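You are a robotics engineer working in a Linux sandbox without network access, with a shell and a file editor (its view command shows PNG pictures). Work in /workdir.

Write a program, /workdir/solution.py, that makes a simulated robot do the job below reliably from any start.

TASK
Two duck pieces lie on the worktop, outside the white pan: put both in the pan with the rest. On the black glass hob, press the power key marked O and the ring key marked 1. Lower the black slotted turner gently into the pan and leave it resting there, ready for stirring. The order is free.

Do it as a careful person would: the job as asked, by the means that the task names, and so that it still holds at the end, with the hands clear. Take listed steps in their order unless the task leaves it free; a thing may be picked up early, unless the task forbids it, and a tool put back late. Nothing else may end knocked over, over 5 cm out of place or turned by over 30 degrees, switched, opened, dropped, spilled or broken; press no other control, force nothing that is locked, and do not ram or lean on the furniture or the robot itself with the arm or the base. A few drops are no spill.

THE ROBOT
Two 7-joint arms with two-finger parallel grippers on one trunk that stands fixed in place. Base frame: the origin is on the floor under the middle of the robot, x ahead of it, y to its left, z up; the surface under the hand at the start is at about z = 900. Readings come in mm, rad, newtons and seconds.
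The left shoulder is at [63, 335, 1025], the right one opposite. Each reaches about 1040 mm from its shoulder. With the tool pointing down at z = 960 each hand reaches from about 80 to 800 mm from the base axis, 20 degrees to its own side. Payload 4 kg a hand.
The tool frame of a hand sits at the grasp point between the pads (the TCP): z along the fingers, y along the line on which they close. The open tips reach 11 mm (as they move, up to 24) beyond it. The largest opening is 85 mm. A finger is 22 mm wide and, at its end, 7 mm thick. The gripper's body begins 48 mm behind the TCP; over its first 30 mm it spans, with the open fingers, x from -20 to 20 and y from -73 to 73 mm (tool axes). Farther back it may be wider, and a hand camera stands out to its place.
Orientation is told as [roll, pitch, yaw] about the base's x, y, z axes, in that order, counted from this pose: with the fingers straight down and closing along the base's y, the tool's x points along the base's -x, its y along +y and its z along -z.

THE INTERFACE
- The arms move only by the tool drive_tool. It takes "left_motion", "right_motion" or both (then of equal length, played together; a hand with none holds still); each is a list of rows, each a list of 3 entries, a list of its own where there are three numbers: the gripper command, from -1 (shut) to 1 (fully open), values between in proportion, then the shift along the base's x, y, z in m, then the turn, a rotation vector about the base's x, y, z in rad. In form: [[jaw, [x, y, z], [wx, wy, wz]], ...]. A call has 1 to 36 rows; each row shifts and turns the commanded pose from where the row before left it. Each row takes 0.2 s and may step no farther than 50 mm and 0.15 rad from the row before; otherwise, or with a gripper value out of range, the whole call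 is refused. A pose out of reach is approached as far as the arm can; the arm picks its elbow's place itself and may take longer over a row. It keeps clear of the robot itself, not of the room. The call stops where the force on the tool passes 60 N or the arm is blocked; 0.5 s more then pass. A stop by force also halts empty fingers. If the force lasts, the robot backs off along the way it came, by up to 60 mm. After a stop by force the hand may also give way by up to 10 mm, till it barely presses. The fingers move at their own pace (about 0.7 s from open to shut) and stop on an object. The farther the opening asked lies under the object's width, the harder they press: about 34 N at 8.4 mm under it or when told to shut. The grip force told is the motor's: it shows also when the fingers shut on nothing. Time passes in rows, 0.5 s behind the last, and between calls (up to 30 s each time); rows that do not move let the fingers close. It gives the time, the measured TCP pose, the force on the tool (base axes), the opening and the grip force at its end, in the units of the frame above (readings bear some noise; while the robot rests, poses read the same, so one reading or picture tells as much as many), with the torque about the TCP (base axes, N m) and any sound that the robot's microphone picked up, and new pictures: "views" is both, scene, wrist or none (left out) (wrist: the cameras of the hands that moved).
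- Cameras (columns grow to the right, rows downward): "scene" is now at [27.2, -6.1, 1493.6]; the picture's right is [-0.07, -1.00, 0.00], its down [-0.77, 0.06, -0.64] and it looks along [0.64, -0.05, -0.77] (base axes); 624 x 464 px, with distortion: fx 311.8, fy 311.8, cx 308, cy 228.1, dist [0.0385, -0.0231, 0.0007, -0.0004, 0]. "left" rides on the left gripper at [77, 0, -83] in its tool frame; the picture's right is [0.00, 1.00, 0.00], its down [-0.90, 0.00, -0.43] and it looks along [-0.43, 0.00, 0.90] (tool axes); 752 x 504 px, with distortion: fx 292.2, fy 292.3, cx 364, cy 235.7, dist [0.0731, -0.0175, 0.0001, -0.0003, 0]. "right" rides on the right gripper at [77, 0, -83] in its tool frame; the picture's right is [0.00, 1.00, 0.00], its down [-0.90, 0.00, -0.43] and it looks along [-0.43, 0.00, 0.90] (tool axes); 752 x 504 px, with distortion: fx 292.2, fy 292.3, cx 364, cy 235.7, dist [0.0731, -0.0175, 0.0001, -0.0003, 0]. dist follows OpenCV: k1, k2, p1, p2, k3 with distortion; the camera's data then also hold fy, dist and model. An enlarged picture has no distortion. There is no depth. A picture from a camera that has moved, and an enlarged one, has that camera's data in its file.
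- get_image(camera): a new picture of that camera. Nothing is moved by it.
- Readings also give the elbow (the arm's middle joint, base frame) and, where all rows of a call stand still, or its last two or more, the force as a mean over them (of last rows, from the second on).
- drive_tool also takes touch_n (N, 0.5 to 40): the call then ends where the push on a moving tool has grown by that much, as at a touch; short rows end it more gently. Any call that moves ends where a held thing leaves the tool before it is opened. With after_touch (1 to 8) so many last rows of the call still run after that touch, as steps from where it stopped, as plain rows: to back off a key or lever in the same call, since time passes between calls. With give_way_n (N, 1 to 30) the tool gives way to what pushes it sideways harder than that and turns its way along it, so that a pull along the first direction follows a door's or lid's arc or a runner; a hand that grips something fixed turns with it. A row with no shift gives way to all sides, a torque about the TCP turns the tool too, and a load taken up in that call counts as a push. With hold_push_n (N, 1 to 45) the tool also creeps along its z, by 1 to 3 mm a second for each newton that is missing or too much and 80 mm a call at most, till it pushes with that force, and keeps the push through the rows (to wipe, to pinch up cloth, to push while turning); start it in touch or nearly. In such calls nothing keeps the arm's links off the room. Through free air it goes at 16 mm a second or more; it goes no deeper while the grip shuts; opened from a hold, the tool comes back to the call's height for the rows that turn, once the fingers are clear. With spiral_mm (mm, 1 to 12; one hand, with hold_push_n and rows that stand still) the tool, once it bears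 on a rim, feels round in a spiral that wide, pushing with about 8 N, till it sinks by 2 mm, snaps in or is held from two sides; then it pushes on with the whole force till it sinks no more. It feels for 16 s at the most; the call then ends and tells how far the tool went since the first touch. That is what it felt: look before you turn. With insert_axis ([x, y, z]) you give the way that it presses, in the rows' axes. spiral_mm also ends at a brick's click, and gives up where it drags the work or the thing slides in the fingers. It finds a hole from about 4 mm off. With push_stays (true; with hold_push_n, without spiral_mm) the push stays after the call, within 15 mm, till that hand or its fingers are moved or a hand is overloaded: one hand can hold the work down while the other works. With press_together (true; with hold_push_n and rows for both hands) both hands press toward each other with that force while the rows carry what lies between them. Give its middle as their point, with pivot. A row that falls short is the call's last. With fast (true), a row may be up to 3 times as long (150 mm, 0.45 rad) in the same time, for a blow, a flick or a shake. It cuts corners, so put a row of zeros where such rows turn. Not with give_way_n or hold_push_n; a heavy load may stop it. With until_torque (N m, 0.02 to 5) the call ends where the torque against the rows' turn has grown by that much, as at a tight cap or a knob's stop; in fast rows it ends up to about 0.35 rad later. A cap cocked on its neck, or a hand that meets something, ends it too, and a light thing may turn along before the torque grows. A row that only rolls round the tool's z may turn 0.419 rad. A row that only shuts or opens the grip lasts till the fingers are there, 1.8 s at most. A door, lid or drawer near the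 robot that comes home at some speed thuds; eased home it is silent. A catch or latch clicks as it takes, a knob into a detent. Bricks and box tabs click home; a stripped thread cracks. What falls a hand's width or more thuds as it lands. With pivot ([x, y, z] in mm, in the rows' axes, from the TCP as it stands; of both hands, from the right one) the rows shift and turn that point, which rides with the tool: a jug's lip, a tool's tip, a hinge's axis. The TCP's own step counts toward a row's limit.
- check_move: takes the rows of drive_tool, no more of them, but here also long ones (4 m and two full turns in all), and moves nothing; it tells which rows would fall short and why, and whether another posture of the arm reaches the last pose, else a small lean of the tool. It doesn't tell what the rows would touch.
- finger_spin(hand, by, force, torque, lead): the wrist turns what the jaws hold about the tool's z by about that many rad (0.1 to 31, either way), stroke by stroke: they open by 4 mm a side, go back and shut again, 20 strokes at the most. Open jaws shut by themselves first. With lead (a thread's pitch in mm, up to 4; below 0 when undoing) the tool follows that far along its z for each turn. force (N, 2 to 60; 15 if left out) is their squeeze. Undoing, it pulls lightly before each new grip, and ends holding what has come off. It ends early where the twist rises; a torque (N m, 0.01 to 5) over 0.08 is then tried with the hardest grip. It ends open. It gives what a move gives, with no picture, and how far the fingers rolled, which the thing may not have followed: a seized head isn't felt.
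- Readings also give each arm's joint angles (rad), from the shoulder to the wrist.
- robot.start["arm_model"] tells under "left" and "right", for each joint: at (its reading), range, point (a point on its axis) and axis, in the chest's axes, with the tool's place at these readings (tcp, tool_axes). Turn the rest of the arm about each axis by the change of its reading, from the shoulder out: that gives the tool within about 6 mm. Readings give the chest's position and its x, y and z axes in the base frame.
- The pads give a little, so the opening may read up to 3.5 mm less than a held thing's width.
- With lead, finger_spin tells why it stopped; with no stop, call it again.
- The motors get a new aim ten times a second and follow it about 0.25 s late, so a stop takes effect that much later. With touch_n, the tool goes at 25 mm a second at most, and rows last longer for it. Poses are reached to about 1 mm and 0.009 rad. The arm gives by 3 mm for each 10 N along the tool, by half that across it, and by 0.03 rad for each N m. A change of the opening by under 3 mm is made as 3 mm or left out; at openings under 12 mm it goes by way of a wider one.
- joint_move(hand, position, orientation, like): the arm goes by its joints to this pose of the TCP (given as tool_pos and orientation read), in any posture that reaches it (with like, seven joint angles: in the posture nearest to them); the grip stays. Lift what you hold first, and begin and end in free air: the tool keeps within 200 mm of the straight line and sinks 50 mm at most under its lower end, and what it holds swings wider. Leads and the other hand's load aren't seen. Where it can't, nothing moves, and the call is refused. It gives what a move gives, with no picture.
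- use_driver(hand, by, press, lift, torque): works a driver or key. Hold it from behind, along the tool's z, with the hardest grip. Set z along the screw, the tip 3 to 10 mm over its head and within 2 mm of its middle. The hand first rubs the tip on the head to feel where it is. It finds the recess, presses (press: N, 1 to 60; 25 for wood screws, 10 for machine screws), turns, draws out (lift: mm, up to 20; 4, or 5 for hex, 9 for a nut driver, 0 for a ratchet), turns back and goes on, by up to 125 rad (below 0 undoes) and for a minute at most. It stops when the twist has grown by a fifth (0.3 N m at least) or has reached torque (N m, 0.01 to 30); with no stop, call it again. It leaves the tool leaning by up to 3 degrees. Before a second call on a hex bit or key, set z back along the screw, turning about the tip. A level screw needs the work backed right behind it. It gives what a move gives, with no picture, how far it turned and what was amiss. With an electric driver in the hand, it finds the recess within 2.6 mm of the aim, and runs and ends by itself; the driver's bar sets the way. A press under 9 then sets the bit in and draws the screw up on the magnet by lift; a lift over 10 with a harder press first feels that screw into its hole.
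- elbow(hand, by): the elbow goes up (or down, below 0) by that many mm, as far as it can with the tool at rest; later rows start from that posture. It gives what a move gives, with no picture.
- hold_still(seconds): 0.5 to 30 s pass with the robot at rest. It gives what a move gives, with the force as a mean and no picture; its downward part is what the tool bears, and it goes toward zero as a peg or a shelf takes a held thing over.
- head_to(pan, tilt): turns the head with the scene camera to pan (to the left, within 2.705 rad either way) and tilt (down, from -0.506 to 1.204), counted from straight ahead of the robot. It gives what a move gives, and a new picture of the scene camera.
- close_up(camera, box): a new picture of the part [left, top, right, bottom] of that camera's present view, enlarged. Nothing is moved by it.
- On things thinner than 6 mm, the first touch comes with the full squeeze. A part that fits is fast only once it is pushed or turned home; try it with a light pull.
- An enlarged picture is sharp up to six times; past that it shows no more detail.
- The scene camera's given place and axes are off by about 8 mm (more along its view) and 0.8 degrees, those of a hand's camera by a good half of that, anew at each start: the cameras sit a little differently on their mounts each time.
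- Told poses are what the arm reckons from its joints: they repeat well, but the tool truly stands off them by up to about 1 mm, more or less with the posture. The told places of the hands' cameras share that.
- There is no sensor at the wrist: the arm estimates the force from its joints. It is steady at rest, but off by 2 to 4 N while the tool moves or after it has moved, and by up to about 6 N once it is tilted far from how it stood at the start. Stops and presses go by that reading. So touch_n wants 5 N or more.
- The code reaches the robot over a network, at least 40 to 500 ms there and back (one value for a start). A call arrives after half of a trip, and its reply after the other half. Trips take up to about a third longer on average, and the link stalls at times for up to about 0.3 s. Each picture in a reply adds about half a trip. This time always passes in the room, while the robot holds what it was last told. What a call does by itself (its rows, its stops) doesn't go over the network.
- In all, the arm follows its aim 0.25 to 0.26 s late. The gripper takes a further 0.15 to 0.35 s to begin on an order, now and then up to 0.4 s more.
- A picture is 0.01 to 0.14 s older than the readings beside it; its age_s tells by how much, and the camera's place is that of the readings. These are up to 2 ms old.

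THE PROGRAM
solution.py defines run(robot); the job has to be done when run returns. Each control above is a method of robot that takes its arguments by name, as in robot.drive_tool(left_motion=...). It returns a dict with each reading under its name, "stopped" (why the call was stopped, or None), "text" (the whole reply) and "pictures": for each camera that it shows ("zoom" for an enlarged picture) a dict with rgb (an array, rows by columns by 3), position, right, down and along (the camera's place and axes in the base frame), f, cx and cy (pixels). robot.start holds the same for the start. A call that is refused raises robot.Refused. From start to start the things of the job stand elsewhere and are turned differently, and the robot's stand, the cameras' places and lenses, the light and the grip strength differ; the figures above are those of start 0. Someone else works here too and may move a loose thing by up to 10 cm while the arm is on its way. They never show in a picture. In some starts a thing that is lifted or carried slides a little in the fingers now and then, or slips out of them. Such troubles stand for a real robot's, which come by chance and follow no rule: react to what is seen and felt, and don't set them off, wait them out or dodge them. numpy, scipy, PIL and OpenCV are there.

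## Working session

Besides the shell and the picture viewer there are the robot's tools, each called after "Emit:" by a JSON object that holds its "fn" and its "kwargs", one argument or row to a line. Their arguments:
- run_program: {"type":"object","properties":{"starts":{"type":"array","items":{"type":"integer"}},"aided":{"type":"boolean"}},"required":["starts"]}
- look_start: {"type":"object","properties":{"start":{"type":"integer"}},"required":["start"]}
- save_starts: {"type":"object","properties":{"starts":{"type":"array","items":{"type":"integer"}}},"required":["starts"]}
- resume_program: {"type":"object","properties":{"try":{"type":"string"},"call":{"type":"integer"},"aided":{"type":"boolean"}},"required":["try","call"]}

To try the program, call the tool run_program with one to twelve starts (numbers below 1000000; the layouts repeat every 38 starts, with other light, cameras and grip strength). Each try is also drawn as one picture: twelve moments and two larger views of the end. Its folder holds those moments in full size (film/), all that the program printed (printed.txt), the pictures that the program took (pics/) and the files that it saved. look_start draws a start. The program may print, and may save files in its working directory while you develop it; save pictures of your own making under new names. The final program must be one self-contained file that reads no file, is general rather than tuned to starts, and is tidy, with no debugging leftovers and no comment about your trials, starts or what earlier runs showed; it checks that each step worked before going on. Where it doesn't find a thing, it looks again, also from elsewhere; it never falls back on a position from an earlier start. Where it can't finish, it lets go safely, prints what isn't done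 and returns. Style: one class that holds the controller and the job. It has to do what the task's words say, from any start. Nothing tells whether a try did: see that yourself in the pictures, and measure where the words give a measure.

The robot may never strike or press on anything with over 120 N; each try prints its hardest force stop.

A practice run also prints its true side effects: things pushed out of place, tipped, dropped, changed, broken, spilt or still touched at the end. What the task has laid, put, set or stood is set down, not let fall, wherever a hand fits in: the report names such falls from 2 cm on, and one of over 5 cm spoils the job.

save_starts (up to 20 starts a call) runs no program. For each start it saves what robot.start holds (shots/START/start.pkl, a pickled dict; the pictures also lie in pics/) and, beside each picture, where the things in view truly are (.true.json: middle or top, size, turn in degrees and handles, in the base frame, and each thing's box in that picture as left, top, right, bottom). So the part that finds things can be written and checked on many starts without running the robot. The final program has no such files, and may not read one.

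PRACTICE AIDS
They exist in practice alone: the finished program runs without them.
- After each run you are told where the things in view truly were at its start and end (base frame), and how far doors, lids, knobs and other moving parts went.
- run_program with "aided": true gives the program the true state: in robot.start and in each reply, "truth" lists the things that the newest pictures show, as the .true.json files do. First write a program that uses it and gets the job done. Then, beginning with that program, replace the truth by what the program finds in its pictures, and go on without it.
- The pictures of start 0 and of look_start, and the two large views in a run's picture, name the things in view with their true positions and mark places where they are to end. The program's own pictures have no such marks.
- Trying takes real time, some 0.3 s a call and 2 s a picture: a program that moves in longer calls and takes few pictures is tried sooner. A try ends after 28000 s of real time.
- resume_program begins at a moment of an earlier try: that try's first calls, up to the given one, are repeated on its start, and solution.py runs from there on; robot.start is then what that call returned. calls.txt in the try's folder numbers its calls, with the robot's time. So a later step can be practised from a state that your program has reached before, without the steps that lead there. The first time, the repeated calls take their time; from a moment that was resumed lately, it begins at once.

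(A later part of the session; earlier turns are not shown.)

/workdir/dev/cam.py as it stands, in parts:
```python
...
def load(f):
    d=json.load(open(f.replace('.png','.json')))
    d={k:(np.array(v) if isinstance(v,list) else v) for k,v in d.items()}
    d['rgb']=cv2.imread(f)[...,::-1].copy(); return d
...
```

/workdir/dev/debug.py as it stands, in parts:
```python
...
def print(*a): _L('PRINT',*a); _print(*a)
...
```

```bash
cd /workdir; sed -n 420,880p dev/main.py
```

```text
        """Middles and outlines of the meat-red lumps outside the pan and the bowl, the nearest first."""
        view, seen, places = self.top_view(shot, np.r_[near[:2], WORKTOP + DUCK_HEIGHT / 2], half, cell)
        view = cv2.GaussianBlur(view, (0, 0), 0.7)
        red, surplus = self.redness(view), view[..., 0] - view[..., 1]
        flesh = (surplus > 20) & (red < 0.5) & (view[..., 1] - view[..., 2] < 0.4 * surplus)
        meat = ((red > 0.09) & (surplus > 14) & seen).astype(np.uint8)
        meat = cv2.morphologyEx(meat, cv2.MORPH_CLOSE, self.disc(7, cell))
        meat = cv2.morphologyEx(meat, cv2.MORPH_OPEN, self.disc(7, cell))
        labels, count = ndimage.label(meat)
        ducks = []
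        for label in range(1, count + 1):
            lump = labels == label
            if not 300 < lump.sum() * cell ** 2 < 3200 or np.median(surplus[lump]) < 28 or flesh[lump].mean() < 0.25:
                continue
            points = places[lump]
            outline = cv2.convexHull(points[:, :2].astype(np.float32))
            narrow, wide = sorted(cv2.minAreaRect(outline)[1])
            centre = points.mean(axis=0)
            ray = centre - shot["position"]
            hidden = [np.linalg.norm((centre + ray * (top - centre[2]) / ray[2] - vessel)[:2]) < radius
                      for vessel, radius, top in ((self.pan, PAN_RADIUS, PAN_RIM), (self.bowl, BOWL_RADIUS + 8, BOWL_RIM))
                      if vessel is not None]
            if narrow > 14 and wide < 85 and centre[0] < self.pan[0] - 40 and not any(hidden):
                ducks.append((centre, outline[:, 0]))
        return sorted(ducks, key=lambda duck: np.linalg.norm(duck[0][:2] - near[:2]))

    # ------------------------------------------------------------------ looking round

    def views(self):
        """Pictures of the worktop: from the head with the hands out of the way, then from the hands."""
        for pan, tilt in HEAD_VIEWS:
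            for hand in SIDE:
                self.park(hand)
            if np.abs(np.subtract(self.readings["head pan, tilt"], (pan, tilt))).max() > 0.02:
                self.note(self.robot.head_to(pan=pan, tilt=tilt))
            yield self.picture("scene")
        for hand in SIDE:
            shot = self.look_down(hand, AHEAD + (0, SIDE[hand] * 200, 0), HOVER + 160, least_tilt=25)
            self.park(hand)
            yield shot

    def look_down(self, hand, place, height, least_tilt=0):
        """A hand camera's picture of a place, with the TCP above it at this height."""
        self.rise(hand, HOVER - 30)
        self.move(hand, *self.within_reach(hand, np.r_[place[:2], height], least_tilt))
        return self.picture(hand)

    def find_fixtures(self):
        """Find the pan, the keys and the bowl roughly, and give the hands their roles."""
        for shot in self.views():
            pan_score, pan, _ = self.find_pan(shot, AHEAD, (400, 560), 3)
            panel_score, *panel = self.find_panel(shot, AHEAD, (300, 500), 2, np.arange(-12, 13, 3) * DEG)
            if pan_score > 0.15 and panel_score > 0.3:
                self.pan, self.panel = pan, panel
                score, bowl, _ = self.find_bowl(shot, AHEAD, (400, 620), 3)
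                self.bowl = bowl if score > 0.28 and np.linalg.norm(bowl - pan) > 250 else None
                self.main, self.helper = ("right", "left") if pan[1] < 0 else ("left", "right")
                self.refine_bowl()
                return True
        return False

    def refine_bowl(self):
        """The gripper may have to work right beside the bowl, so fix its place from close by."""
        if self.bowl is not None:
            hand = "left" if self.bowl[1] > 0 else "right"
            back = 45 * self.unit(self.bearing(hand, self.bowl))
            shot = self.look_down(hand, self.bowl - back, BOWL_RIM + 130, least_tilt=25)
            score, bowl, _ = self.find_bowl(shot, self.bowl, (190, 190), 1.5)
            if score > 0.3 and np.linalg.norm(bowl - self.bowl) < 80:
                self.bowl = bowl
            self.park(hand)

    def look_over_pan(self, hand, back=35.0, least_tilt=30):
        """Fix the pan's place from above it, and give the picture."""
        place = self.pan - back * self.unit(self.bearing(hand, self.pan))
        shot = self.look_down(hand, place, PAN_RIM + 125, least_tilt)
        score, pan, _ = self.find_pan(shot, self.pan, (290, 290), 1.5)
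        if score < 0.2:
            raise Trouble("the pan's rim isn't in view")
        self.pan = pan
        return shot

    def map_pan(self):
        """Note what lies where in the pan; tell by how many square mm the meat has grown."""
        self.opening[self.main] = FULL_OPENING
        shot = self.look_over_pan(self.main)
        view, seen, _ = self.top_view(shot, np.r_[self.pan[:2], PAN_FLOOR + 17], (160, 160), 1)
        floor = np.linalg.norm(PAN_CELLS, axis=2) < 122
        smooth = cv2.GaussianBlur(view, (0, 0), 1)
        meat = (self.redness(smooth) > 0.13).astype(np.uint8)
        meat = cv2.morphologyEx(meat, cv2.MORPH_CLOSE, self.disc(3, 1))
        meat = cv2.morphologyEx(meat, cv2.MORPH_OPEN, self.disc(9, 1))
        before, self.meat = self.meat, ((meat > 0) | ~seen) & floor

        between = floor & ~ndimage.binary_dilation(self.meat, self.disc(11, 1))
        level = np.log(view[..., 1] + 20)
        rough = np.sqrt(cv2.GaussianBlur((level - cv2.GaussianBlur(level, (0, 0), 2)) ** 2, (0, 0), 2))
        grains = between & (rough > 0.045)
        yellow = self.redness(smooth[..., 1:])
        oil = between & (self.redness(smooth) < 0.08) & (yellow > np.percentile(yellow[between & ~grains], 25) + 0.1)
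        oil = ndimage.binary_opening(oil, self.disc(9, 1))
        self.loose = (0.15 * grains + 1.2 * ndimage.gaussian_filter(1.0 * grains, 22)
                      + 1.5 * ndimage.binary_dilation(oil, self.disc(30, 1)))
        if before is None:
            return 0
        return int(ndimage.binary_opening(self.meat & ~before, self.disc(9, 1)).sum())

    # ------------------------------------------------------------------ the duck pieces

    def plan_duck_grip(self, hand, shot, ducks):
        """Across the piece's narrowest way, with room for the fingers: (place, rotation, opening).

        The fingertips go down to the worktop, since a piece's sloping sides squeeze out of a higher grip.
        """
        centre, outline = ducks[0]
        ray = centre - shot["position"]
        smear = 0.6 * DUCK_HEIGHT * ray[:2] / ray[2]
        view, seen, places = self.top_view(shot, centre, (70, 70), 2)
        grey = view.max(axis=2)
        offsets = places[..., :2] - centre[:2]
        things = [offsets[seen & (grey < 0.3 * np.percentile(grey, 80)) & (np.linalg.norm(offsets, axis=2) > 26)]]
        things += [other - centre[:2] for _, other in ducks[1:] for _ in range(10)]
        things = np.vstack(things)
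        plans = []
        for twist, tilt in product(range(-120, 121, 5), (0, 10, 20, 30)):
            rotation = self.attitude(self.bearing(hand, centre) + twist * DEG, tilt * DEG)
            across = rotation[:2, 1]
            width = np.ptp(outline @ across) - abs(smear @ across)
            opening = min(width + 30, FULL_OPENING)
            place = np.r_[centre[:2], WORKTOP + 2 + 11 * np.sin(tilt * DEG)] - TIP_REACH * rotation[:, 2]
            place[:2] += 7 * rotation[:2, 2]
            if not all(self.reaches(hand, np.r_[place[:2], z], rotation) for z in (place[2], HOVER - 30)):
                continue
            beside = np.abs(things @ (across[1], -across[0])) < 16
            crowd = np.sum(beside & (np.abs(things @ across) < opening / 2 + 16))
            cost = (width + 0.15 * tilt + 0.02 * abs(twist) + min(0.3 * crowd, 20)
                    + 2 * max(8 - self.clearance(place, rotation, opening), 0))
            plans.append((cost, (place, rotation, opening)))
        if not plans:
            raise Trouble("the duck piece is out of reach")
        return min(plans, key=lambda plan: plan[0])[1]

    def pick_duck(self, hand, centre):
        """Look, line up, look again and take the piece; tell its width, or None if none is there."""
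        shot = self.look_down(hand, centre - 25 * self.unit(self.bearing(hand, centre)), HOVER + 20)
        for lined_up in (False, True, True, True):
            ducks = self.find_ducks(shot, centre, (160, 160), 1)
            if not ducks:
                return None
            moved = np.linalg.norm((ducks[0][0] - centre)[:2])
            if lined_up and moved < 15:
                break
            centre = ducks[0][0]
            place, rotation, self.opening[hand] = self.plan_duck_grip(hand, shot, ducks)
            self.move(hand, np.r_[place[:2], HOVER - 30], rotation)
            shot = self.picture(hand)
        else:
            raise Trouble("the duck piece doesn't stay where it was seen")
        place[:2] += (ducks[0][0] - centre)[:2]
        self.move(hand, place + 40 * UP, rotation, step=20)
        if self.lower(hand, place[2]) and self.pose(hand)[0][2] > place[2] + 8:
            raise Trouble("a finger met something on the way down")
        width = self.grasp(hand, (13, 55), soft=True)
        self.rise(hand, HOVER - 30)
        return width

    def plan_duck_spot(self, hand, width):
        """The pose that sets the held piece on bare floor, away from the grains and oil that it would stir up."""
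        taken = self.meat | (np.linalg.norm(PAN_CELLS, axis=2) > 112)
        crowd = (taken + self.loose + 0.2 * np.exp(-ndimage.distance_transform_edt(~taken) / 6)).astype(np.float32)
        x, y = np.mgrid[-50:51, -50:51]
        plans = []
        for twist in range(-60, 61, 15):
            heading = self.bearing(hand, self.pan) + twist * DEG
            along, across = x * np.cos(heading) + y * np.sin(heading), y * np.cos(heading) - x * np.sin(heading)
            piece = (along / 22) ** 2 + (across / (width / 2 + 4)) ** 2 < 1
            fingers = (np.abs(along + 4) < 15) & (np.abs(across) < width / 2 + 13)
            overlap = cv2.filter2D(crowd, -1, np.maximum(2.0 * piece, fingers).astype(np.float32))
            hollows = (overlap == ndimage.minimum_filter(overlap, 15)) & ~taken
            for cell, tilt in product(zip(*np.nonzero(hollows)), range(15, 51, 5)):
                rotation = self.attitude(heading, tilt * DEG)
                place = np.r_[self.pan[:2] + PAN_CELLS[cell], PAN_FLOOR + 18] - 11 * rotation[:, 2]
                if self.reaches(hand, np.r_[place[:2], HOVER - 30], rotation):
                    plans.append((overlap[cell] + 3 * tilt + 0.3 * abs(twist), (place, rotation)))
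        if not plans:
            raise Trouble("the pan is out of reach")
        return min(plans, key=lambda plan: plan[0])[1]

    def place_duck(self, hand, width):
        self.look_over_pan(hand)
        place, rotation = self.plan_duck_spot(hand, width)
        self.move(hand, np.r_[place[:2], HOVER - 30], rotation, step=25)
        self.move(hand, place + 35 * UP, step=15)
        self.lower(hand, place[2])
        self.release(hand, 10)
        self.rise(hand, HOVER - 30)

    def next_duck(self, passed_over, thorough):
        """Where a piece lies outside the pan, if one is seen."""
        for shot in self.views():
            for centre, _ in self.find_ducks(shot, AHEAD - (70, 0, 0), (380, 520), 2):
                if all(np.linalg.norm(centre - other) > 25 for other in passed_over):
                    return centre
            if not thorough:
                break
        return None

    def put_ducks_in_pan(self):
        """Done when two pieces have arrived in the pan and none is seen outside it."""
        arrived, passed_over = 0, []
        for _ in range(14):
            try:
                arrived += self.map_pan() > 200
                centre = self.next_duck(passed_over, thorough=arrived < 2)
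                if centre is None:
                    return arrived >= 2
                near = np.linalg.norm((centre - self.shoulder[self.main])[:2]) < 800
                hand = self.main if near else self.helper
                width = self.pick_duck(hand, centre)
                if width is None:
                    passed_over.append(centre)
                else:
                    self.place_duck(hand, width)
                if hand != self.main:
                    self.park(hand)
            except Trouble as trouble:
                print("Duck piece:", trouble)
                self.let_go_safely()
        return False

    # ------------------------------------------------------------------ the keys

    def on_panel(self, along_row):
        centre, heading = self.panel
        return centre + along_row * self.unit(heading + 90 * DEG)

    def read_hob(self, hand):
        """Fix the keys' place from close by; give the red digits beside the three ring keys."""
        centre, heading = self.panel
        for back in (40, -10, 90):
            self.rise(hand, HOVER - 30)
            self.move(hand, np.r_[centre[:2], HOVER] - back * self.unit(heading), self.attitude(heading, 10 * DEG))
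            shot = self.picture(hand)
            score, *panel = self.find_panel(shot, centre, (75, 210), 0.75, heading + np.arange(-3, 3.1, 0.75) * DEG)
            if score > 0.35:
                break
        else:
            raise Trouble("the keys aren't in view")
        self.panel = panel
        shot = self.picture(hand, self.on_panel(KEYS["2"] + DIGIT_BESIDE_KEY), (40, 85))
        views = [self.top_view(shot, self.on_panel(KEYS[ring] + DIGIT_BESIDE_KEY), (14, 11), 0.5)[0] for ring in "123"]
        return [np.clip((view[..., 0] - view[..., 1:].max(axis=2) - 20) / 60, 0, 1) for view in views]

    @staticmethod
    def hob_state(digits):
        """Whether the display is lit, and whether ring 1 shows other than the idle rings' zero."""
        lit = [digit.sum() > 40 for digit in digits]
        if sum(lit) < 2:
            return False, False
        likeness = [cv2.matchTemplate(np.pad(digits[0], 8), idle, cv2.TM_CCORR_NORMED).max() for idle in digits[1:]]
        return True, lit[0] and max(likeness) < 0.8

    def press(self, hand, key, force):
        """One short press with the shut fingertips."""
        self.opening[hand] = 0.0
        above = self.on_panel(KEYS[key]) + (TIP_REACH + 14) * UP
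        self.move(hand, above + 35 * UP, self.attitude(self.panel[1]))
        self.move(hand, above, step=15)
        self.drive(hand, [self.row(hand, -2 * UP)] * int(12 + force / 3), touch_n=force, after_touch=1)
        self.rise(hand, HOVER - 30)
        self.opening[hand] = FULL_OPENING

    def switch_on_ring(self):
        """Press the power key, then ring key 1; a key is pressed again, harder, only if it didn't take."""
        forces = {key: [8, 14, 24, 38] for key in "O1"}
        for _ in range(12):
            try:
                powered, ring_on = self.hob_state(self.read_hob(self.main))
                key = "1" if powered else "O"
                if ring_on or not forces[key]:
                    return ring_on
                self.press(self.main, key, forces[key].pop(0))
            except Trouble as trouble:
                print("Hob:", trouble)
                self.let_go_safely()
        return False

    # ------------------------------------------------------------------ the turner

    def plan_turner_grip(self, centre, heading):
        """(hand, place, rotation, final): final if that hold can go on to lay it in the pan."""
        plans = []
        for hand, along, tilt, roll, back in product(SIDE, (-100, -80, -60, -45, -25), (0, 15, 25, 35, 40, 45),
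                                                     (-12, -6, 0, 6, 12), (0, 180)):
            rotation = self.attitude(heading + back * DEG, tilt * DEG, roll * DEG)
            place = centre + along * self.unit(heading) - 16 * rotation[:, 2]
            place[2] = WORKTOP + 3 + np.abs(rotation[2]) @ (11, 16, TIP_REACH)
            if not (self.reaches(hand, place, rotation) and self.reaches(hand, np.r_[place[:2], HOVER], rotation)):
                continue
            final = hand == self.main and not back and tilt >= 35 and along in (-60, -45)
            cost = (60 * (not final) + 0.3 * abs(along + 55) + 0.3 * abs(tilt - (37 if final else 20)) + abs(roll)
                    + 8 * max(14 - self.clearance(place, rotation, TURNER_OPENING), 0))
            plans.append((cost, (hand, place, rotation, final)))
        if not plans:
            raise Trouble("the turner is out of reach")
        return min(plans, key=lambda plan: plan[0])[1]

    def spot_turner(self, shot, centre):
        """The turner's middle and the way its blade points, from a hand camera."""
        near = np.r_[centre[:2], WORKTOP + 13]
        score, centre, heading = self.find_turner(shot, near, (300, 300), 3, np.arange(0, 360, 4) * DEG)

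        def relief(places):
            return WORKTOP + 4 + np.interp((places - centre) @ self.unit(heading), TURNER_ALONG, TURNER_UNDERSIDE)

        for cell, spread in ((2, 4 * DEG), (1.25, 2 * DEG)):
            headings = heading + np.linspace(-spread, spread, 9)
            score, centre, heading = self.find_turner(shot, centre, (200, 200), cell, headings, relief)
        if score < 0.5:
            raise Trouble("the turner isn't where it was seen")
        return centre, heading

    def pick_turner(self, centre, heading):
        """Take the turner by its handle: (hand, final, the hand's pose in the turner's own frame)."""
        hand = self.plan_turner_grip(centre, heading)[0]
        shot = self.look_down(hand, centre, HOVER + 85, least_tilt=25)
        centre, heading = self.spot_turner(shot, centre)
        for _ in range(4):
            hand, place, rotation, final = self.plan_turner_grip(centre, heading)
            self.park(self.helper if hand == self.main else self.main)
            self.move(hand, np.r_[place[:2], HOVER], rotation)
            planned = self.frame(np.r_[centre[:2], WORKTOP], heading)
            centre, heading = self.spot_turner(self.picture(hand), centre)
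            lying = self.frame(np.r_[centre[:2], WORKTOP], heading)
            hold = self.relative((place, rotation), planned)
            if np.linalg.norm(lying[0] - planned[0]) < 18 and np.abs(lying[1] - planned[1]).max() < 0.08:
                break
        else:
            raise Trouble("the turner doesn't stay where it was seen")
        place, rotation = self.absolute(hold, lying)
        self.opening[hand] = TURNER_OPENING
        self.move(hand, np.r_[place[:2], HOVER - 15], rotation)
        self.move(hand, place + 25 * UP, step=15)
        if self.lower(hand, place[2]) and self.pose(hand)[0][2] > place[2] + 6:
            raise Trouble("a finger met something on the way down")
        self.grasp(hand, (8, 28))
        self.move(hand, np.r_[place[:2], HOVER], step=15)
        return hand, final, hold

    def relay_turner(self, hand, hold):
        """Lay the turner on the strip before the hob, where the main hand can take it the right way."""
        side = SIDE[self.helper]
        lying = self.frame(np.array([self.panel[0][0] - 160, side * 130, WORKTOP]), side * 60 * DEG)
        self.set_down(hand, *self.absolute(hold, lying))

    def plan_turner_rest(self, hand, hold):
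        """Where the blade lies lowest with the handle on the rim: that point of the rim, heading, pitch."""
        radius = np.linalg.norm(PAN_CELLS, axis=2)
        ground = np.maximum(np.interp(radius, (112, 135, PAN_RADIUS), (PAN_FLOOR, PAN_FLOOR + 22, PAN_RIM)),
                            PAN_FLOOR + 24 * self.meat)
        along = np.repeat(np.arange(-30, 165, 5), 7)
        across = np.tile(np.linspace(-1, 1, 7), len(along) // 7) * np.interp(along, TURNER_ALONG, TURNER_HALF_WIDTH)
        under = np.interp(along, TURNER_ALONG, TURNER_UNDERSIDE) - TURNER_ON_RIM[2]
        lever = along - TURNER_ON_RIM[0]
        plans = []
        for twist, aside in product(range(-50, 51, 5), range(-25, 26, 5)):
            heading = self.bearing(hand, self.pan) + twist * DEG
            ahead, left = self.unit(heading), self.unit(heading + 90 * DEG)
            rim = aside * left - np.sqrt(PAN_RADIUS ** 2 - aside ** 2) * ahead
            cells = rim + lever[:, None] * ahead + across[:, None] * left
            below = ndimage.map_coordinates(ground, (cells[:, :2] - PAN_CELLS[0, 0]).T, order=0, mode="nearest")
            pitch = np.arcsin(np.min((PAN_RIM + under - below) / lever))
            place, rotation = self.absolute(hold, self.resting(rim, heading, pitch + BLADE_FIRST))
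            if self.reaches(hand, place + 70 * UP, rotation):
                plans.append((-pitch / DEG + 0.04 * abs(twist) + 0.06 * abs(aside), (rim, heading, pitch)))
        if not plans:
            raise Trouble("the pan is out of reach")
        return min(plans, key=lambda plan: plan[0])[1]

    def resting(self, rim, heading, pitch):
        """The turner's frame with its handle on the rim, at this offset from the pan's middle."""
        place, rotation = self.frame(self.pan + rim, heading, pitch)
        return place - rotation @ TURNER_ON_RIM, rotation

    def lay_turner_in_pan(self, hand, hold):
        """Lower it blade first till the handle meets the rim, and let go."""
        rim, heading, pitch = self.plan_turner_rest(hand, hold)
        place, rotation = self.absolute(hold, self.resting(rim, heading, pitch + BLADE_FIRST))
        self.move(hand, place + 70 * UP, rotation, step=25)
        self.refine_pan(self.picture(hand))
        place, rotation = self.absolute(hold, self.resting(rim, heading, pitch + BLADE_FIRST))
        self.move(hand, place + 70 * UP, step=25)
        self.move(hand, place + 40 * UP, step=10)
        self.lower(hand, place[2] - 18)
        self.release(hand, 18)
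        self.move(hand, self.pose(hand)[0] + 60 * UP - 15 * self.unit(heading), step=15)

    def turner_rests_in_pan(self):
        """Whether its blade and its middle are seen well inside the rim."""
        self.opening[self.main] = FULL_OPENING
        back = 60 * self.unit(self.bearing(self.main, self.pan))
        shot = self.look_down(self.main, self.pan - back, PAN_RIM + 135, least_tilt=30)
        score, centre, heading = self.find_turner(shot, self.pan - 15 * UP, (240, 240), 2, np.arange(0, 360, 3) * DEG)
        inside = [np.linalg.norm((centre + along * self.unit(heading) - self.pan)[:2]) for along in (-20, 150)]
        return score > 0.4 and inside[0] < PAN_RADIUS - 25 and inside[1] < PAN_RADIUS - 10

    def locate_turner(self):
        """The turner's middle and heading, if it is seen outside the pan."""
        for shot in self.views():
            score, centre, heading = self.find_turner(shot, AHEAD, (480, 520), 3, np.arange(0, 360, 4) * DEG)
            if score > 0.45 and np.linalg.norm((centre - self.pan)[:2]) > PAN_RADIUS:
                return centre, heading
        return None

    def put_turner_in_pan(self):
        for _ in range(9):
            try:
                if self.meat is None:
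                    self.map_pan()
                lying = self.locate_turner()
                if lying is None:
                    return self.turner_rests_in_pan()
                hand, final, hold = self.pick_turner(*lying)
                if not final:
                    self.relay_turner(hand, hold)
                    continue
                self.lay_turner_in_pan(hand, hold)
                if self.turner_rests_in_pan():
                    return True
            except Trouble as trouble:
                print("Turner:", trouble)
                self.let_go_safely()
        return False

    # ------------------------------------------------------------------ the job

    def run(self):
        steps = {"the duck pieces put in the pan": self.put_ducks_in_pan,
                 "the power key and ring key 1 pressed": self.switch_on_ring,
                 "the turner laid in the pan": self.put_turner_in_pan}
        undone = list(steps)
        try:
            if self.find_fixtures():
                for name, step in steps.items():
                    if step():
                        undone.remove(name)
            else:
                print("The pan and the hob's keys weren't found.")
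        except (Trouble, self.robot.Refused) as trouble:
            print("Stopped:", trouble)
        self.let_go_safely()
        print("Not done: " + "; ".join(undone) if undone else "All done.")


def run(robot):
    Cook(robot).run()
```

```bash
cd /workdir; cat dev/ed.py dev/off.py dev/show.sh; ls runs; ls dev
```

```text
class Ed:
    def __init__(s,f='dev/main.py'): s.f=f; s.s=open(f).read()
    def rep(s,a,b,n=1):
        assert s.s.count(a)==n,(s.s.count(a),a); s.s=s.s.replace(a,b)
    def between(s,a,b,new):
        i=s.s.index(a); j=s.s.index(b,i); s.s=s.s[:i]+new+s.s[j:]
    def save(s): open(s.f,'w').write(s.s)
import sys,json,pickle,time,numpy as np,cv2
sys.path.insert(0,'dev')
from main import *
class R: pass
def truth(s):
    th={}
    for c in ['scene','left','right']:
        for t in json.load(open(f'shots/{s%38}/pics/000_{c}.true.json'))['things']:
            if t['name']=='duck piece':
                if t['foot_top_z'][0]<903: th['duck%d'%t['size'][0]]=t
            else: th[t['name']]=t
    k=np.array(th['hob power key']['centre'])
    return dict(pan=np.array(th['shallow casserole pan']['centre']),panel=k-[0,130,0],bowl=k+[91,390,0],turner=np.array(th['slotted turner']['centre']),yaw=th['slotted turner']['yaw'],ducks=[np.array(th[k]['centre']) for k in th if k.startswith('duck')])
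def cook(s):
    r=R(); r.start=pickle.load(open(f'shots/{s}/start.pkl','rb')); return Cook(r)
def shot(c,cam):
    p=c.robot.start['pictures'][cam]; p=dict(p,rgb=p['rgb']/c.white[cam])
    if cam!='scene': p['gripper']=(*c.pose(cam),85.)
    return p
import glob,re
def runshots(d):
    S=pickle.load(open(d+'/shots.pkl','rb'))
    for s in S: s['raw']=cv2.imdecode(s['rgb'],1); s['rgb']=s['raw']/s['white']
    return S
_c=None
def bare(s=None):
    global _c
    _c=_c or cook(0)
    if s is not None: _c.pan,_c.bowl,_c.panel=s['pan'],s['bowl'],s['panel']
    return _c
def up(v):  # top view -> upright image
    return np.clip(v[::-1,::-1],0,255).astype(np.uint8).copy()
def sheet(ims,cols,name='dev/v.png'):
    h=max(i.shape[0] for i in ims); w=max(i.shape[1] for i in ims)
    ims=[np.pad(i if i.ndim==3 else np.dstack([i]*3),((0,h-i.shape[0]+2),(0,w-i.shape[1]+2),(0,0))) for i in ims]
    while len(ims)%cols: ims.append(ims[0]*0)
    cv2.imwrite(name,np.vstack([np.hstack(ims[k:k+cols]) for k in range(0,len(ims),cols)])[...,::-1])
#!/bin/bash
cut -c1-${2:-200} runs/$1*/log.txt | grep -v "park/move\|rise/move" | sed 's/ q \[[^]]*\]//; s/stopped in row [0-9]* ([a-z ]*)://; s/the force on the tool changed.*/TOUCH/; s/ cpu[0-9.]*//'
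003_start0
004_start26
005_start2
006_start2
007_start0
007_start10
007_start2
008_start10
008_start2
009_start1
009_start10
009_start3
009_start30
009_start36
009_start7
base.py
cam.py
cat.py
debug.py
ed.py
exp_grip.py
m0.png
m12.png
m18.png
m24.png
m30.png
m36.png
m6.png
main.py
main_v1.py
mont.py
off.py
show.sh
t.py
t1.py
t10.py
t2.py
t3.py
t4.py
t5.py
t6.py
t7.py
t8.py
t9.py
tab.py
v.png
```

```bash
cd /workdir; nproc; cut -c1-230 runs/009_start3/log.txt | head -30; echo; python3 - <<'E'
import json
for t in json.load(open('shots/3/pics/000_scene.true.json'))['things']:
    if t['name']!='duck piece': print(t)
E
```

```text
2
1 6s l park/move 26 [479.1, 228.1, 1131.1] F [-0.2, 0.1, -0.2] w 85.1 g 0.1 q [0.6, 0.3, 0.5, 1.3, -0.1, 1.6, 0.1]  
      TRUE duck pi 36.0 [326.0, -200.0, 914.0] -34.0 0 [900.0, 929.0]
      TRUE duck pi 31.0 [250.0, -244.0, 912.0] -105.0 0 [900.0, 925.0]
      TRUE slotted 336.0 [658.0, 167.0, 916.0] -2.0 0 [900.0, 932.0]
2 9s l park/move 11 [449.6, 560.4, 1159.1] F [-0.2, 0.3, 0.3] w 85.1 g 0.1 q [-0.1, 0.4, 0.7, 1.1, -0.3, 1.7, 0.8]  
3 15s r park/move 28 [479.9, -355.8, 1129.1] F [-1.4, 0.5, -0.8] w 85.1 g 0.1 q [2.5, -0.3, 2.3, 1.3, 0.2, 1.6, -0.2]  
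4 22s r park/move 36 [463.2, -467.4, 1145.4] F [-1.5, -0.4, -0.7] w 85.1 g 0.0 q [2.7, -0.3, 3.1, 1.2, 0.0, 1.6, -3.1]  
5 23s r park/move 25 [463.2, -467.5, 1145.2] F [-1.5, -0.4, -0.7] w 85.1 g 0.0 q [2.7, -0.3, 3.1, 1.2, 0.0, 1.6, -3.1]  
6 24s r park/move 25 [463.2, -467.5, 1145.2] F [-1.5, -0.5, -0.7] w 85.1 g 0.0 q [2.7, -0.3, 3.1, 1.2, 0.0, 1.6, -3.1]  
PRINT Stopped: the right hand didn't get where it should (None)
7 25s r park/move 28 [463.2, -467.5, 1145.2] F [-1.6, -0.5, -0.7] w 85.1 g 0.0 q [2.7, -0.3, 3.1, 1.2, 0.0, 1.6, -3.1]  
8 26s r park/move 28 [463.2, -467.5, 1145.2] F [-1.6, -0.4, -0.7] w 85.1 g 0.0 q [2.7, -0.3, 3.1, 1.2, 0.0, 1.6, -3.1]  
9 27s r park/move 28 [463.2, -467.5, 1145.2] F [-1.6, -0.5, -0.7] w 85.1 g 0.1 q [2.7, -0.3, 3.1, 1.2, 0.0, 1.6, -3.1]  
PRINT While withdrawing: the right hand didn't get where it should (None)
PRINT Not done: the duck pieces put in the pan; the power key and ring key 1 pressed; the turner laid in the pan

{'name': 'shallow casserole pan', 'centre': [785.0, -158.0, 934.0], 'size': [374.0, 305.0, 58.0], 'yaw': -90.0, 'tilt': 0, 'foot_top_z': [905.0, 963.0], 'handles': [[793.0, -338.0, 958.0], [777.0, 22.0, 958.0]], 'box': [222, 136, 340, 203]}
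{'name': 'hob power key', 'centre': [524.0, -40.0, 905.0], 'handles': [[524.0, -40.0, 907.0]], 'moves': 'slides', 'axis': [0.0, 0.0, -1.0], 'now': -0.0, 'shut_open': [0.0, 2.0], 'box': [260, 240, 266, 246]}
{'name': 'left zone key', 'centre': [524.0, -190.0, 905.0], 'handles': [[524.0, -190.0, 907.0]], 'moves': 'slides', 'axis': [0.0, 0.0, -1.0], 'now': -0.0, 'shut_open': [0.0, 2.0], 'box': [314, 227, 320, 233]}
{'name': 'slotted turner', 'centre': [658.0, 167.0, 916.0], 'size': [336.0, 62.0, 32.0], 'yaw': -2.0, 'tilt': 0, 'foot_top_z': [900.0, 932.0], 'box': [174, 212, 187, 273]}
{'name': 'middle zone key', 'centre': [524.0, -245.0, 905.0], 'handles': [[524.0, -245.0, 907.0]], 'moves': 'slides', 'axis': [0.0, 0.0, -1.0], 'now': -0.0, 'shut_open': [0.0, 2.0], 'box': [332, 223, 339, 228]}
{'name': 'right zone key', 'centre': [524.0, -300.0, 905.0], 'handles': [[524.0, -300.0, 907.0]], 'moves': 'slides', 'axis': [0.0, 0.0, -1.0], 'now': -0.0, 'shut_open': [0.0, 2.0], 'box': [350, 219, 357, 224]}
{'name': 'plus key', 'centre': [524.0, -125.0, 905.0], 'handles': [[524.0, -125.0, 907.0]], 'moves': 'slides', 'axis': [0.0, 0.0, -1.0], 'now': -0.0, 'shut_open': [0.0, 2.0], 'box': [291, 233, 297, 238]}
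{'name': 'minus key', 'centre': [524.0, -85.0, 905.0], 'handles': [[524.0, -85.0, 907.0]], 'moves': 'slides', 'axis': [0.0, 0.0, -1.0], 'now': -0.0, 'shut_open': [0.0, 2.0], 'box': [276, 236, 283, 241]}
{'name': 'spoon rest', 'centre': [643.0, -375.0, 915.0], 'size': [76.0, 189.0, 20.0], 'yaw': -89.0, 'tilt': 0, 'foot_top_z': [905.0, 925.0], 'box': [343, 171, 380, 209]}
```

```bash
cd /workdir; dev/show.sh 009_start1 190 | tail -60; ls runs/009_start1 runs/009_start1/film; python3 - <<'E'
import pickle
s=pickle.load(open('shots/3/start.pkl','rb'))
print(s['arm_model']['right'])
for k in range(38):
    s=pickle.load(open(f'shots/{k}/start.pkl','rb')); print(k,[round(x,1) for x in s['right_joint angles']],[round(x,1) for x in s['left_joint angles']])
E
```

```text
   find_turner (shot28) -> (0.77 [420,155,913] 1.12)
   find_turner (shot28) -> (0.81 [414,141,916] 1.10)
   find_turner (shot28) -> (0.80 [413,140,915] 1.11)
129 252s r pick_turner/move 3 [382.0, 78.0, 1024.5] F [-3.2, 0.5, 1.2] w 48.3 g 0.0  
      TRUE duck pi 36.0 [789.0, -104.0, 925.0] -74.0 13 [906.0, 945.0]
      TRUE duck pi 31.0 [825.0, -70.0, 916.0] 84.0 150 [893.0, 939.0]
130 254s r pick_turner/move 7 [381.7, 77.8, 953.8] F [-2.6, -1.9, 1.3] w 48.3 g 0.0  
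      TRUE duck pi 36.0 [789.0, -104.0, 925.0] -75.0 13 [906.0, 944.0]
      TRUE duck pi 31.0 [826.0, -70.0, 916.0] 86.0 150 [893.0, 939.0]
131 258s r pick_turner/lower 16 [382.3, 77.7, 928.7] F [-2.4, -0.2, 0.5] w 48.3 g 0.0  
      TRUE duck pi 36.0 [790.0, -102.0, 925.0] -80.0 15 [906.0, 945.0]
      TRUE duck pi 31.0 [828.0, -71.0, 916.0] 87.0 149 [893.0, 939.0]
132 259s r grasp/set_opening 1 [382.3, 77.7, 928.6] F [-2.4, -0.2, 0.5] w 20.7 g 44.9  
      TRUE duck pi 36.0 [789.0, -103.0, 925.0] -81.0 17 [905.0, 946.0]
      TRUE duck pi 31.0 [827.0, -71.0, 916.0] 88.0 148 [893.0, 940.0]
      TRUE slotted 336.0 [413.0, 137.0, 916.0] 63.0 0 [900.0, 932.0]
133 262s r pick_turner/move 10 [382.1, 77.5, 1039.8] F [-1.4, -0.7, -0.5] w 20.7 g 45.3  
      TRUE duck pi 36.0 [792.0, -105.0, 925.0] -80.0 17 [905.0, 946.0]
      TRUE duck pi 31.0 [829.0, -72.0, 917.0] 91.0 150 [894.0, 940.0]
      TRUE slotted 336.0 [413.0, 137.0, 1027.0] 63.0 0 [1011.0, 1043.0]
   plan_turner_rest (right) -> ([-145,-43,0] 0.29 0.16)
134 266s r lay_turner_in_pan/move 19 [727.7, -134.9, 1052.3] F [-2.0, -1.0, -0.7] w 20.7 g 45.1  
      TRUE duck pi 36.0 [790.0, -103.0, 926.0] -83.0 17 [905.0, 946.0]
      TRUE duck pi 31.0 [830.0, -72.0, 916.0] 93.0 146 [892.0, 940.0]
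      TRUE slotted 336.0 [787.0, -117.0, 1025.0] 16.0 13 [971.0, 1079.0]
      TRUE duck pi 36.0 [790.0, -103.0, 925.0] -83.0 18 [905.0, 946.0]
      TRUE duck pi 31.0 [830.0, -72.0, 916.0] 93.0 145 [892.0, 940.0]
   find_pan (shot29) -> (0.30 [842,-102,963] 0.00)
136 268s r lay_turner_in_pan/move 3 [730.1, -135.7, 1052.6] F [-1.5, -0.1, 0.0] w 20.7 g 44.6  
      TRUE duck pi 36.0 [791.0, -103.0, 925.0] -84.0 17 [905.0, 946.0]
      TRUE duck pi 31.0 [830.0, -73.0, 916.0] 91.0 147 [893.0, 940.0]
      TRUE slotted 336.0 [790.0, -118.0, 1025.0] 16.0 13 [972.0, 1079.0]
137 270s r lay_turner_in_pan/move 6 [730.1, -135.8, 1022.9] F [-2.8, 0.8, -0.1] w 20.7 g 44.9  
      TRUE duck pi 36.0 [788.0, -104.0, 925.0] -84.0 15 [906.0, 945.0]
      TRUE duck pi 31.0 [830.0, -73.0, 917.0] 87.0 151 [894.0, 940.0]
      TRUE slotted 336.0 [790.0, -118.0, 996.0] 16.0 13 [942.0, 1049.0]
138 276s r lay_turner_in_pan/lower 36 [729.7, -136.0, 982.0] F [-0.9, -0.3, 3.7] w 20.7 g 44.5  the force on the tool ch
      TRUE duck pi 36.0 [787.0, -104.0, 925.0] -82.0 12 [906.0, 944.0]
      TRUE duck pi 31.0 [829.0, -73.0, 916.0] 74.0 150 [893.0, 938.0]
      TRUE slotted 336.0 [790.0, -118.0, 960.0] 16.0 9 [919.0, 1001.0]
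139 278s r lay_turner_in_pan/lower 11 [729.6, -135.7, 981.9] F [-1.7, -0.8, 4.4] w 20.7 g 44.8  the force on the tool cha
      TRUE duck pi 31.0 [829.0, -74.0, 916.0] 77.0 150 [893.0, 938.0]
      TRUE slotted 336.0 [790.0, -118.0, 960.0] 17.0 9 [918.0, 1001.0]
140 279s r release/set_opening 1 [730.0, -135.7, 981.9] F [-1.8, -0.3, 2.2] w 39.1 g 0.0  
      TRUE duck pi 31.0 [829.0, -75.0, 916.0] 82.0 147 [892.0, 939.0]
      TRUE slotted 336.0 [791.0, -119.0, 959.0] 16.0 10 [914.0, 1003.0]
141 281s r lay_turner_in_pan/move 7 [715.7, -139.5, 1040.7] F [-2.3, -1.5, 0.5] w 39.1 g 0.0  
      TRUE duck pi 31.0 [828.0, -75.0, 916.0] 81.0 146 [892.0, 939.0]
      TRUE slotted 336.0 [792.0, -121.0, 958.0] 15.0 12 [911.0, 1006.0]
142 284s r look_down/move 5 [784.3, -119.7, 1099.5] F [-2.8, 0.2, 1.0] w 85.1 g 0.1  
      TRUE duck pi 31.0 [829.0, -75.0, 916.0] 84.0 146 [892.0, 939.0]
      TRUE slotted 336.0 [790.0, -116.0, 959.0] 18.0 10 [915.0, 1003.0]
      TRUE slotted 336.0 [790.0, -116.0, 959.0] 18.0 10 [916.0, 1003.0]
   find_turner (shot30) -> (0.48 [798,-110,948] 0.31)
   turner_rests_in_pan () -> True
      TRUE duck pi 31.0 [829.0, -75.0, 916.0] 87.0 144 [892.0, 940.0]
      TRUE slotted 336.0 [789.0, -110.0, 959.0] 20.0 10 [915.0, 1003.0]
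      TRUE duck pi 31.0 [829.0, -75.0, 916.0] 86.0 148 [893.0, 939.0]
      TRUE slotted 336.0 [789.0, -110.0, 959.0] 21.0 9 [916.0, 1002.0]
PRINT All done.
runs/009_start1:
calls.txt
film
film.png
log.txt
pics
printed.txt
shots.pkl
solution.py

runs/009_start1/film:
00_0s.png
01_19s.png
02_32s.png
03_54s.png
04_73s.png
05_92s.png
06_105s.png
07_127s.png
08_155s.png
09_186s.png
10_218s.png
11_248s.png
{'at': [2.04378, -0.42499, 1.28456, 1.52646, 0.4119, 1.7277, 2.42339], 'range': [[-3.05433, 3.05433], [-2.19911, 2.19911], [-3.05433, 3.05433], [0.03491, 2.53073], [-3.05433, 3.05433], [-2.04204, 2.04204], [-3.05433, 3.05433]], 'point': [[60.0, -330.0, -128.4], [64.8, -327.6, 0.0], [110.0, -401.9, 191.7], [145.3, -474.9, 385.9], [296.4, -335.5, 421.0], [375.1, -266.6, 437.6], [375.0, -266.4, 270.1]], 'axis': [[0.0, 0.0, 1.0], [-0.8902, -0.4555, 0.0], [-0.1878, 0.367, -0.9111], [-0.6494, 0.6495, 0.3955], [-0.7445, -0.649, -0.1566], [-0.6572, 0.7538, 0.0001], [-0.0002, -0.0003, 1.0]], 'slides': [False, False, False, False, False, False, False], 'tcp': [375.1, -266.4, 128.1], 'tool_axes': [[-1.0, 0.0012, -0.0002], [0.0012, 1.0, 0.0003], [0.0002, 0.0003, -1.0]]}
0 [0.5, 0.1, -0.0, 1.2, 0.0, 1.9, 2.6] [0.6, 0.1, -0.0, 1.4, 0.0, 1.6, 2.5]
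1 [0.8, -0.0, 0.4, 1.3, 0.0, 1.9, 2.7] [0.5, 0.2, -0.2, 1.2, 0.0, 1.8, 2.5]
2 [0.6, -0.1, 0.1, 1.4, 0.0, 1.8, 2.7] [0.5, 0.1, -0.0, 1.4, 0.0, 1.7, 2.6]
3 [2.0, -0.4, 1.3, 1.5, 0.4, 1.7, 2.4] [0.7, 0.2, -0.0, 1.3, 0.0, 1.6, 2.5]
4 [-0.8, 0.3, -1.4, 1.4, 0.3, 1.7, 2.6] [0.6, 0.2, -0.1, 1.3, 0.0, 1.6, 2.5]
5 [0.5, -0.0, -0.0, 1.4, 0.0, 1.7, 2.6] [0.6, 0.1, -0.1, 1.4, 0.0, 1.6, 2.5]
6 [0.5, 0.0, 0.0, 1.3, -0.0, 1.8, 2.6] [0.5, 0.2, -0.2, 1.2, 0.0, 1.8, 2.5]
7 [-0.9, 0.2, -1.5, 1.3, 0.3, 1.8, 2.7] [0.7, 0.2, 0.0, 1.3, -0.0, 1.7, 2.5]
8 [-0.7, 0.2, -1.1, 1.4, 0.2, 1.6, 2.7] [0.6, 0.2, -0.0, 1.1, 0.0, 1.8, 2.5]
9 [2.1, -0.5, 1.5, 1.4, 0.5, 1.8, 2.6] [0.5, 0.2, -0.2, 1.3, 0.0, 1.7, 2.4]
10 [0.5, 0.0, 0.0, 1.3, 0.0, 1.8, 2.6] [0.5, 0.2, -0.1, 1.2, 0.0, 1.8, 2.5]
11 [-0.6, 0.3, -1.2, 1.4, 0.3, 1.7, 2.5] [0.5, 0.1, -0.1, 1.2, 0.0, 1.8, 2.5]
12 [1.7, -0.2, 1.2, 1.4, 0.2, 1.8, 2.7] [0.5, 0.4, -0.1, 1.0, 0.1, 1.7, 2.5]
13 [-0.5, 0.2, -1.0, 1.4, 0.2, 1.6, 2.7] [0.6, 0.1, -0.1, 1.3, 0.0, 1.7, 2.5]
14 [0.5, 0.0, -0.0, 1.3, 0.0, 1.8, 2.6] [0.6, 0.1, -0.0, 1.4, 0.0, 1.6, 2.5]
15 [2.1, -0.3, 1.6, 1.4, 0.3, 1.7, 2.6] [0.5, 0.2, -0.2, 1.3, 0.0, 1.7, 2.4]
16 [1.5, -0.2, 0.9, 1.3, 0.1, 2.0, 2.5] [0.5, 0.5, -0.3, 0.9, 0.1, 1.8, 2.4]
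17 [-0.2, 0.2, -0.8, 1.3, 0.2, 1.7, 2.6] [0.6, 0.1, 0.0, 1.3, -0.0, 1.7, 2.6]
18 [-0.3, 0.2, -0.9, 1.3, 0.2, 1.7, 2.6] [0.5, 0.1, -0.1, 1.4, 0.0, 1.6, 2.5]
19 [-0.4, 0.3, -1.0, 1.3, 0.2, 1.7, 2.6] [0.7, 0.2, -0.0, 1.2, 0.0, 1.7, 2.5]
20 [0.1, 0.1, -0.1, 1.3, 0.0, 1.8, 2.9] [0.1, 0.2, -0.5, 1.3, 0.1, 1.7, 2.6]
21 [0.5, 0.1, -0.0, 1.3, 0.0, 1.8, 2.6] [0.4, 0.1, -0.3, 1.4, 0.0, 1.6, 2.5]
22 [1.7, -0.2, 1.3, 1.4, 0.2, 1.8, 2.8] [0.6, 0.2, -0.1, 1.3, 0.0, 1.7, 2.4]
23 [0.6, 0.1, -0.0, 1.3, 0.0, 1.7, 2.6] [0.5, 0.1, -0.1, 1.2, 0.0, 1.8, 2.5]
24 [0.5, 0.1, -0.0, 1.4, 0.0, 1.7, 2.6] [0.6, 0.1, 0.0, 1.3, -0.0, 1.7, 2.5]
25 [-0.6, 0.3, -1.1, 1.4, 0.2, 1.7, 2.6] [0.7, 0.2, -0.0, 1.1, 0.0, 1.8, 2.4]
26 [-0.1, 0.2, -0.6, 1.3, 0.1, 1.7, 2.6] [0.2, 0.1, -0.4, 1.4, 0.0, 1.6, 2.5]
27 [2.1, -0.4, 1.4, 1.5, 0.4, 1.7, 2.5] [0.6, 0.2, -0.1, 1.3, 0.0, 1.7, 2.4]
28 [0.6, -0.1, 0.1, 1.4, 0.0, 1.8, 2.7] [0.6, 0.2, -0.0, 1.3, 0.0, 1.6, 2.5]
29 [-0.6, 0.2, -1.1, 1.4, 0.2, 1.6, 2.7] [0.5, 0.1, -0.1, 1.4, 0.0, 1.6, 2.5]
30 [1.9, -0.4, 1.2, 1.6, 0.4, 1.7, 2.4] [0.6, 0.5, -0.1, 0.8, 0.0, 1.9, 2.5]
31 [0.5, -0.0, -0.0, 1.4, 0.0, 1.7, 2.7] [0.6, 0.2, -0.1, 1.2, 0.0, 1.8, 2.5]
32 [1.3, -0.1, 0.7, 1.4, 0.1, 1.8, 2.6] [0.7, 0.3, -0.1, 1.1, 0.0, 1.8, 2.4]
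33 [-0.7, 0.3, -1.4, 1.4, 0.3, 1.7, 2.5] [0.6, 0.1, -0.1, 1.3, 0.0, 1.7, 2.5]
34 [-0.3, 0.2, -0.9, 1.3, 0.2, 1.7, 2.6] [0.5, 0.2, -0.1, 1.2, 0.0, 1.8, 2.5]
35 [-0.3, 0.3, -0.9, 1.3, 0.2, 1.7, 2.6] [0.6, 0.1, 0.0, 1.3, -0.0, 1.7, 2.5]
36 [1.3, -0.2, 0.7, 1.4, 0.1, 1.9, 2.6] [0.7, 0.2, -0.0, 1.1, 0.0, 1.8, 2.5]
37 [0.5, 0.1, -0.1, 1.3, 0.0, 1.7, 2.5] [0.5, 0.1, -0.1, 1.3, 0.0, 1.8, 2.5]
```

```bash
cd /workdir; cat dev/t10.py; grep -h " r park/move" runs/009_start1/log.txt | cut -c1-200 | head -8; python3 - <<'E'
import pickle,numpy as np
for k in range(38):
    s=pickle.load(open(f'shots/{k}/start.pkl','rb')); print(k,np.round(s['right_tool_pos']).tolist(),np.round(s['left_tool_pos']).tolist(),end=' | ')
E
```

```text
from off import *
ims=[]
for d in ['007_start0','007_start2','007_start10','009_start10','009_start36','009_start1']:
    L=[s for s in runshots('runs/'+d) if s['camera']!='scene' and 'over_pan' in s['caller'] and not s['gripper'][3]][:2]
    c=bare(L[0]); c.main='right'; c.meat=None
    T=[t for t in L[0]['truth'] if 'casserole' in t['name']][0]
    for k,s in enumerate(L):
        c.pan=np.r_[T['centre'][:2],963.]
        c.look_down=lambda *a,s=s:s
        g=c.map_pan()
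        v=c.top_view(s,np.r_[c.pan[:2],920],(160,160),1)[0]
        v=np.clip(v,0,255).astype(np.uint8).copy()
        out=[]
        for w in (20,29):
            p,R=c.plan_duck_spot('right',w); q=(p+11*R[:,2]-c.pan)[:2]; a=c.angles(R,0)/DEG
            out.append((q.round().tolist(),a.round()[:2].tolist()))
            cv2.circle(v,(int(q[1]+160),int(q[0]+160)),w//2,(0,0,255),2)
        print(d,k,g,out)
        ims+=[up(v)[30:-30,30:-30],up(np.dstack([c.meat*200,c.loose*130,c.loose*0]))[30:-30,30:-30]]
sheet(ims,4)
3 15s r park/move 27 [479.9, -311.8, 1130.3] F [-1.1, -0.7, -0.2] w 85.1 g 0.0 q [0.6, 0.3, 0.8, 1.3, -0.2, 1.6, 0.2]  
4 18s r park/move 9 [450.7, -559.9, 1159.2] F [-1.3, -1.2, -0.6] w 85.1 g 0.1 q [-0.0, 0.4, 0.9, 1.1, -0.3, 1.8, 0.8]  
13 36s r park/move 11 [478.9, -288.2, 1130.5] F [1.0, -0.3, -1.7] w 85.1 g 0.0 q [0.7, 0.3, 0.8, 1.3, -0.2, 1.6, 0.2]  
14 38s r park/move 9 [450.9, -560.7, 1159.7] F [-0.6, 0.4, 0.2] w 85.1 g 0.0 q [0.0, 0.4, 0.9, 1.1, -0.3, 1.8, 0.8]  
44 96s r park/move 11 [479.8, -285.4, 1130.4] F [0.6, -0.4, -0.8] w 84.8 g 0.0 q [0.6, 0.3, 0.7, 1.3, -0.2, 1.6, 0.2]  
45 98s r park/move 9 [450.8, -560.1, 1159.5] F [-1.1, 0.3, -0.1] w 84.8 g 0.1 q [-0.1, 0.4, 0.8, 1.1, -0.3, 1.8, 0.8]  
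74 155s r park/move 11 [480.0, -286.6, 1131.0] F [0.0, -0.8, -0.8] w 85.1 g 0.1 q [0.4, 0.3, 0.4, 1.3, -0.1, 1.6, 0.1]  
75 157s r park/move 9 [450.2, -560.0, 1159.2] F [-0.8, -2.0, 0.1] w 85.1 g 0.0 q [-0.2, 0.4, 0.6, 1.1, -0.2, 1.7, 0.7]  
0 [338.0, -164.0, 1231.0] [356.0, 124.0, 1153.0] | 1 [316.0, -205.0, 1237.0] [361.0, 104.0, 1197.0] | 2 [318.0, -200.0, 1196.0] [344.0, 152.0, 1185.0] | 3 [375.0, -266.0, 1153.0] [367.0, 85.0, 1153.0] | 4 [392.0, -240.0, 1153.0] [365.0, 91.0, 1153.0] | 5 [327.0, -186.0, 1182.0] [358.0, 115.0, 1153.0] | 6 [335.0, -169.0, 1214.0] [362.0, 102.0, 1195.0] | 7 [376.0, -265.0, 1206.0] [370.0, 68.0, 1153.0] | 8 [391.0, -240.0, 1153.0] [367.0, 85.0, 1198.0] | 9 [433.0, -328.0, 1153.0] [368.0, 74.0, 1153.0] | 10 [332.0, -177.0, 1208.0] [361.0, 106.0, 1195.0] | 11 [406.0, -218.0, 1153.0] [350.0, 137.0, 1204.0] | 12 [357.0, -290.0, 1204.0] [456.0, 58.0, 1153.0] | 13 [402.0, -224.0, 1153.0] [359.0, 110.0, 1184.0] | 14 [335.0, -171.0, 1216.0] [355.0, 125.0, 1153.0] | 15 [389.0, -246.0, 1174.0] [368.0, 80.0, 1153.0] | 16 [299.0, -229.0, 1253.0] [458.0, 44.0, 1153.0] | 17 [416.0, -195.0, 1153.0] [350.0, 140.0, 1189.0] | 18 [413.0, -202.0, 1153.0] [356.0, 122.0, 1153.0] | 19 [413.0, -202.0, 1153.0] [368.0, 80.0, 1181.0] | 20 [381.0, -259.0, 1192.0] [429.0, 168.0, 1153.0] | 21 [343.0, -154.0, 1198.0] [354.0, 127.0, 1153.0] | 22 [358.0, -288.0, 1214.0] [369.0, 73.0, 1153.0] | 23 [348.0, -144.0, 1188.0] [350.0, 138.0, 1206.0] | 24 [344.0, -153.0, 1175.0] [354.0, 127.0, 1176.0] | 25 [404.0, -220.0, 1153.0] [369.0, 76.0, 1202.0] | 26 [420.0, -187.0, 1153.0] [351.0, 136.0, 1153.0] | 27 [382.0, -256.0, 1153.0] [368.0, 75.0, 1153.0] | 28 [316.0, -205.0, 1204.0] [362.0, 104.0, 1153.0] | 29 [395.0, -235.0, 1154.0] [355.0, 124.0, 1153.0] | 30 [358.0, -289.0, 1153.0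] [457.0, 55.0, 1188.0] | 31 [326.0, -188.0, 1184.0] [365.0, 92.0, 1190.0] | 32 [305.0, -219.0, 1215.0] [372.0, 56.0, 1184.0] | 33 [396.0, -234.0, 1153.0] [356.0, 120.0, 1176.0] | 34 [412.0, -206.0, 1153.0] [361.0, 107.0, 1192.0] | 35 [417.0, -194.0, 1153.0] [358.0, 117.0, 1185.0] | 36 [301.0, -226.0, 1231.0] [367.0, 79.0, 1197.0] | 37 [356.0, -122.0, 1179.0] [351.0, 136.0, 1193.0] | 
```

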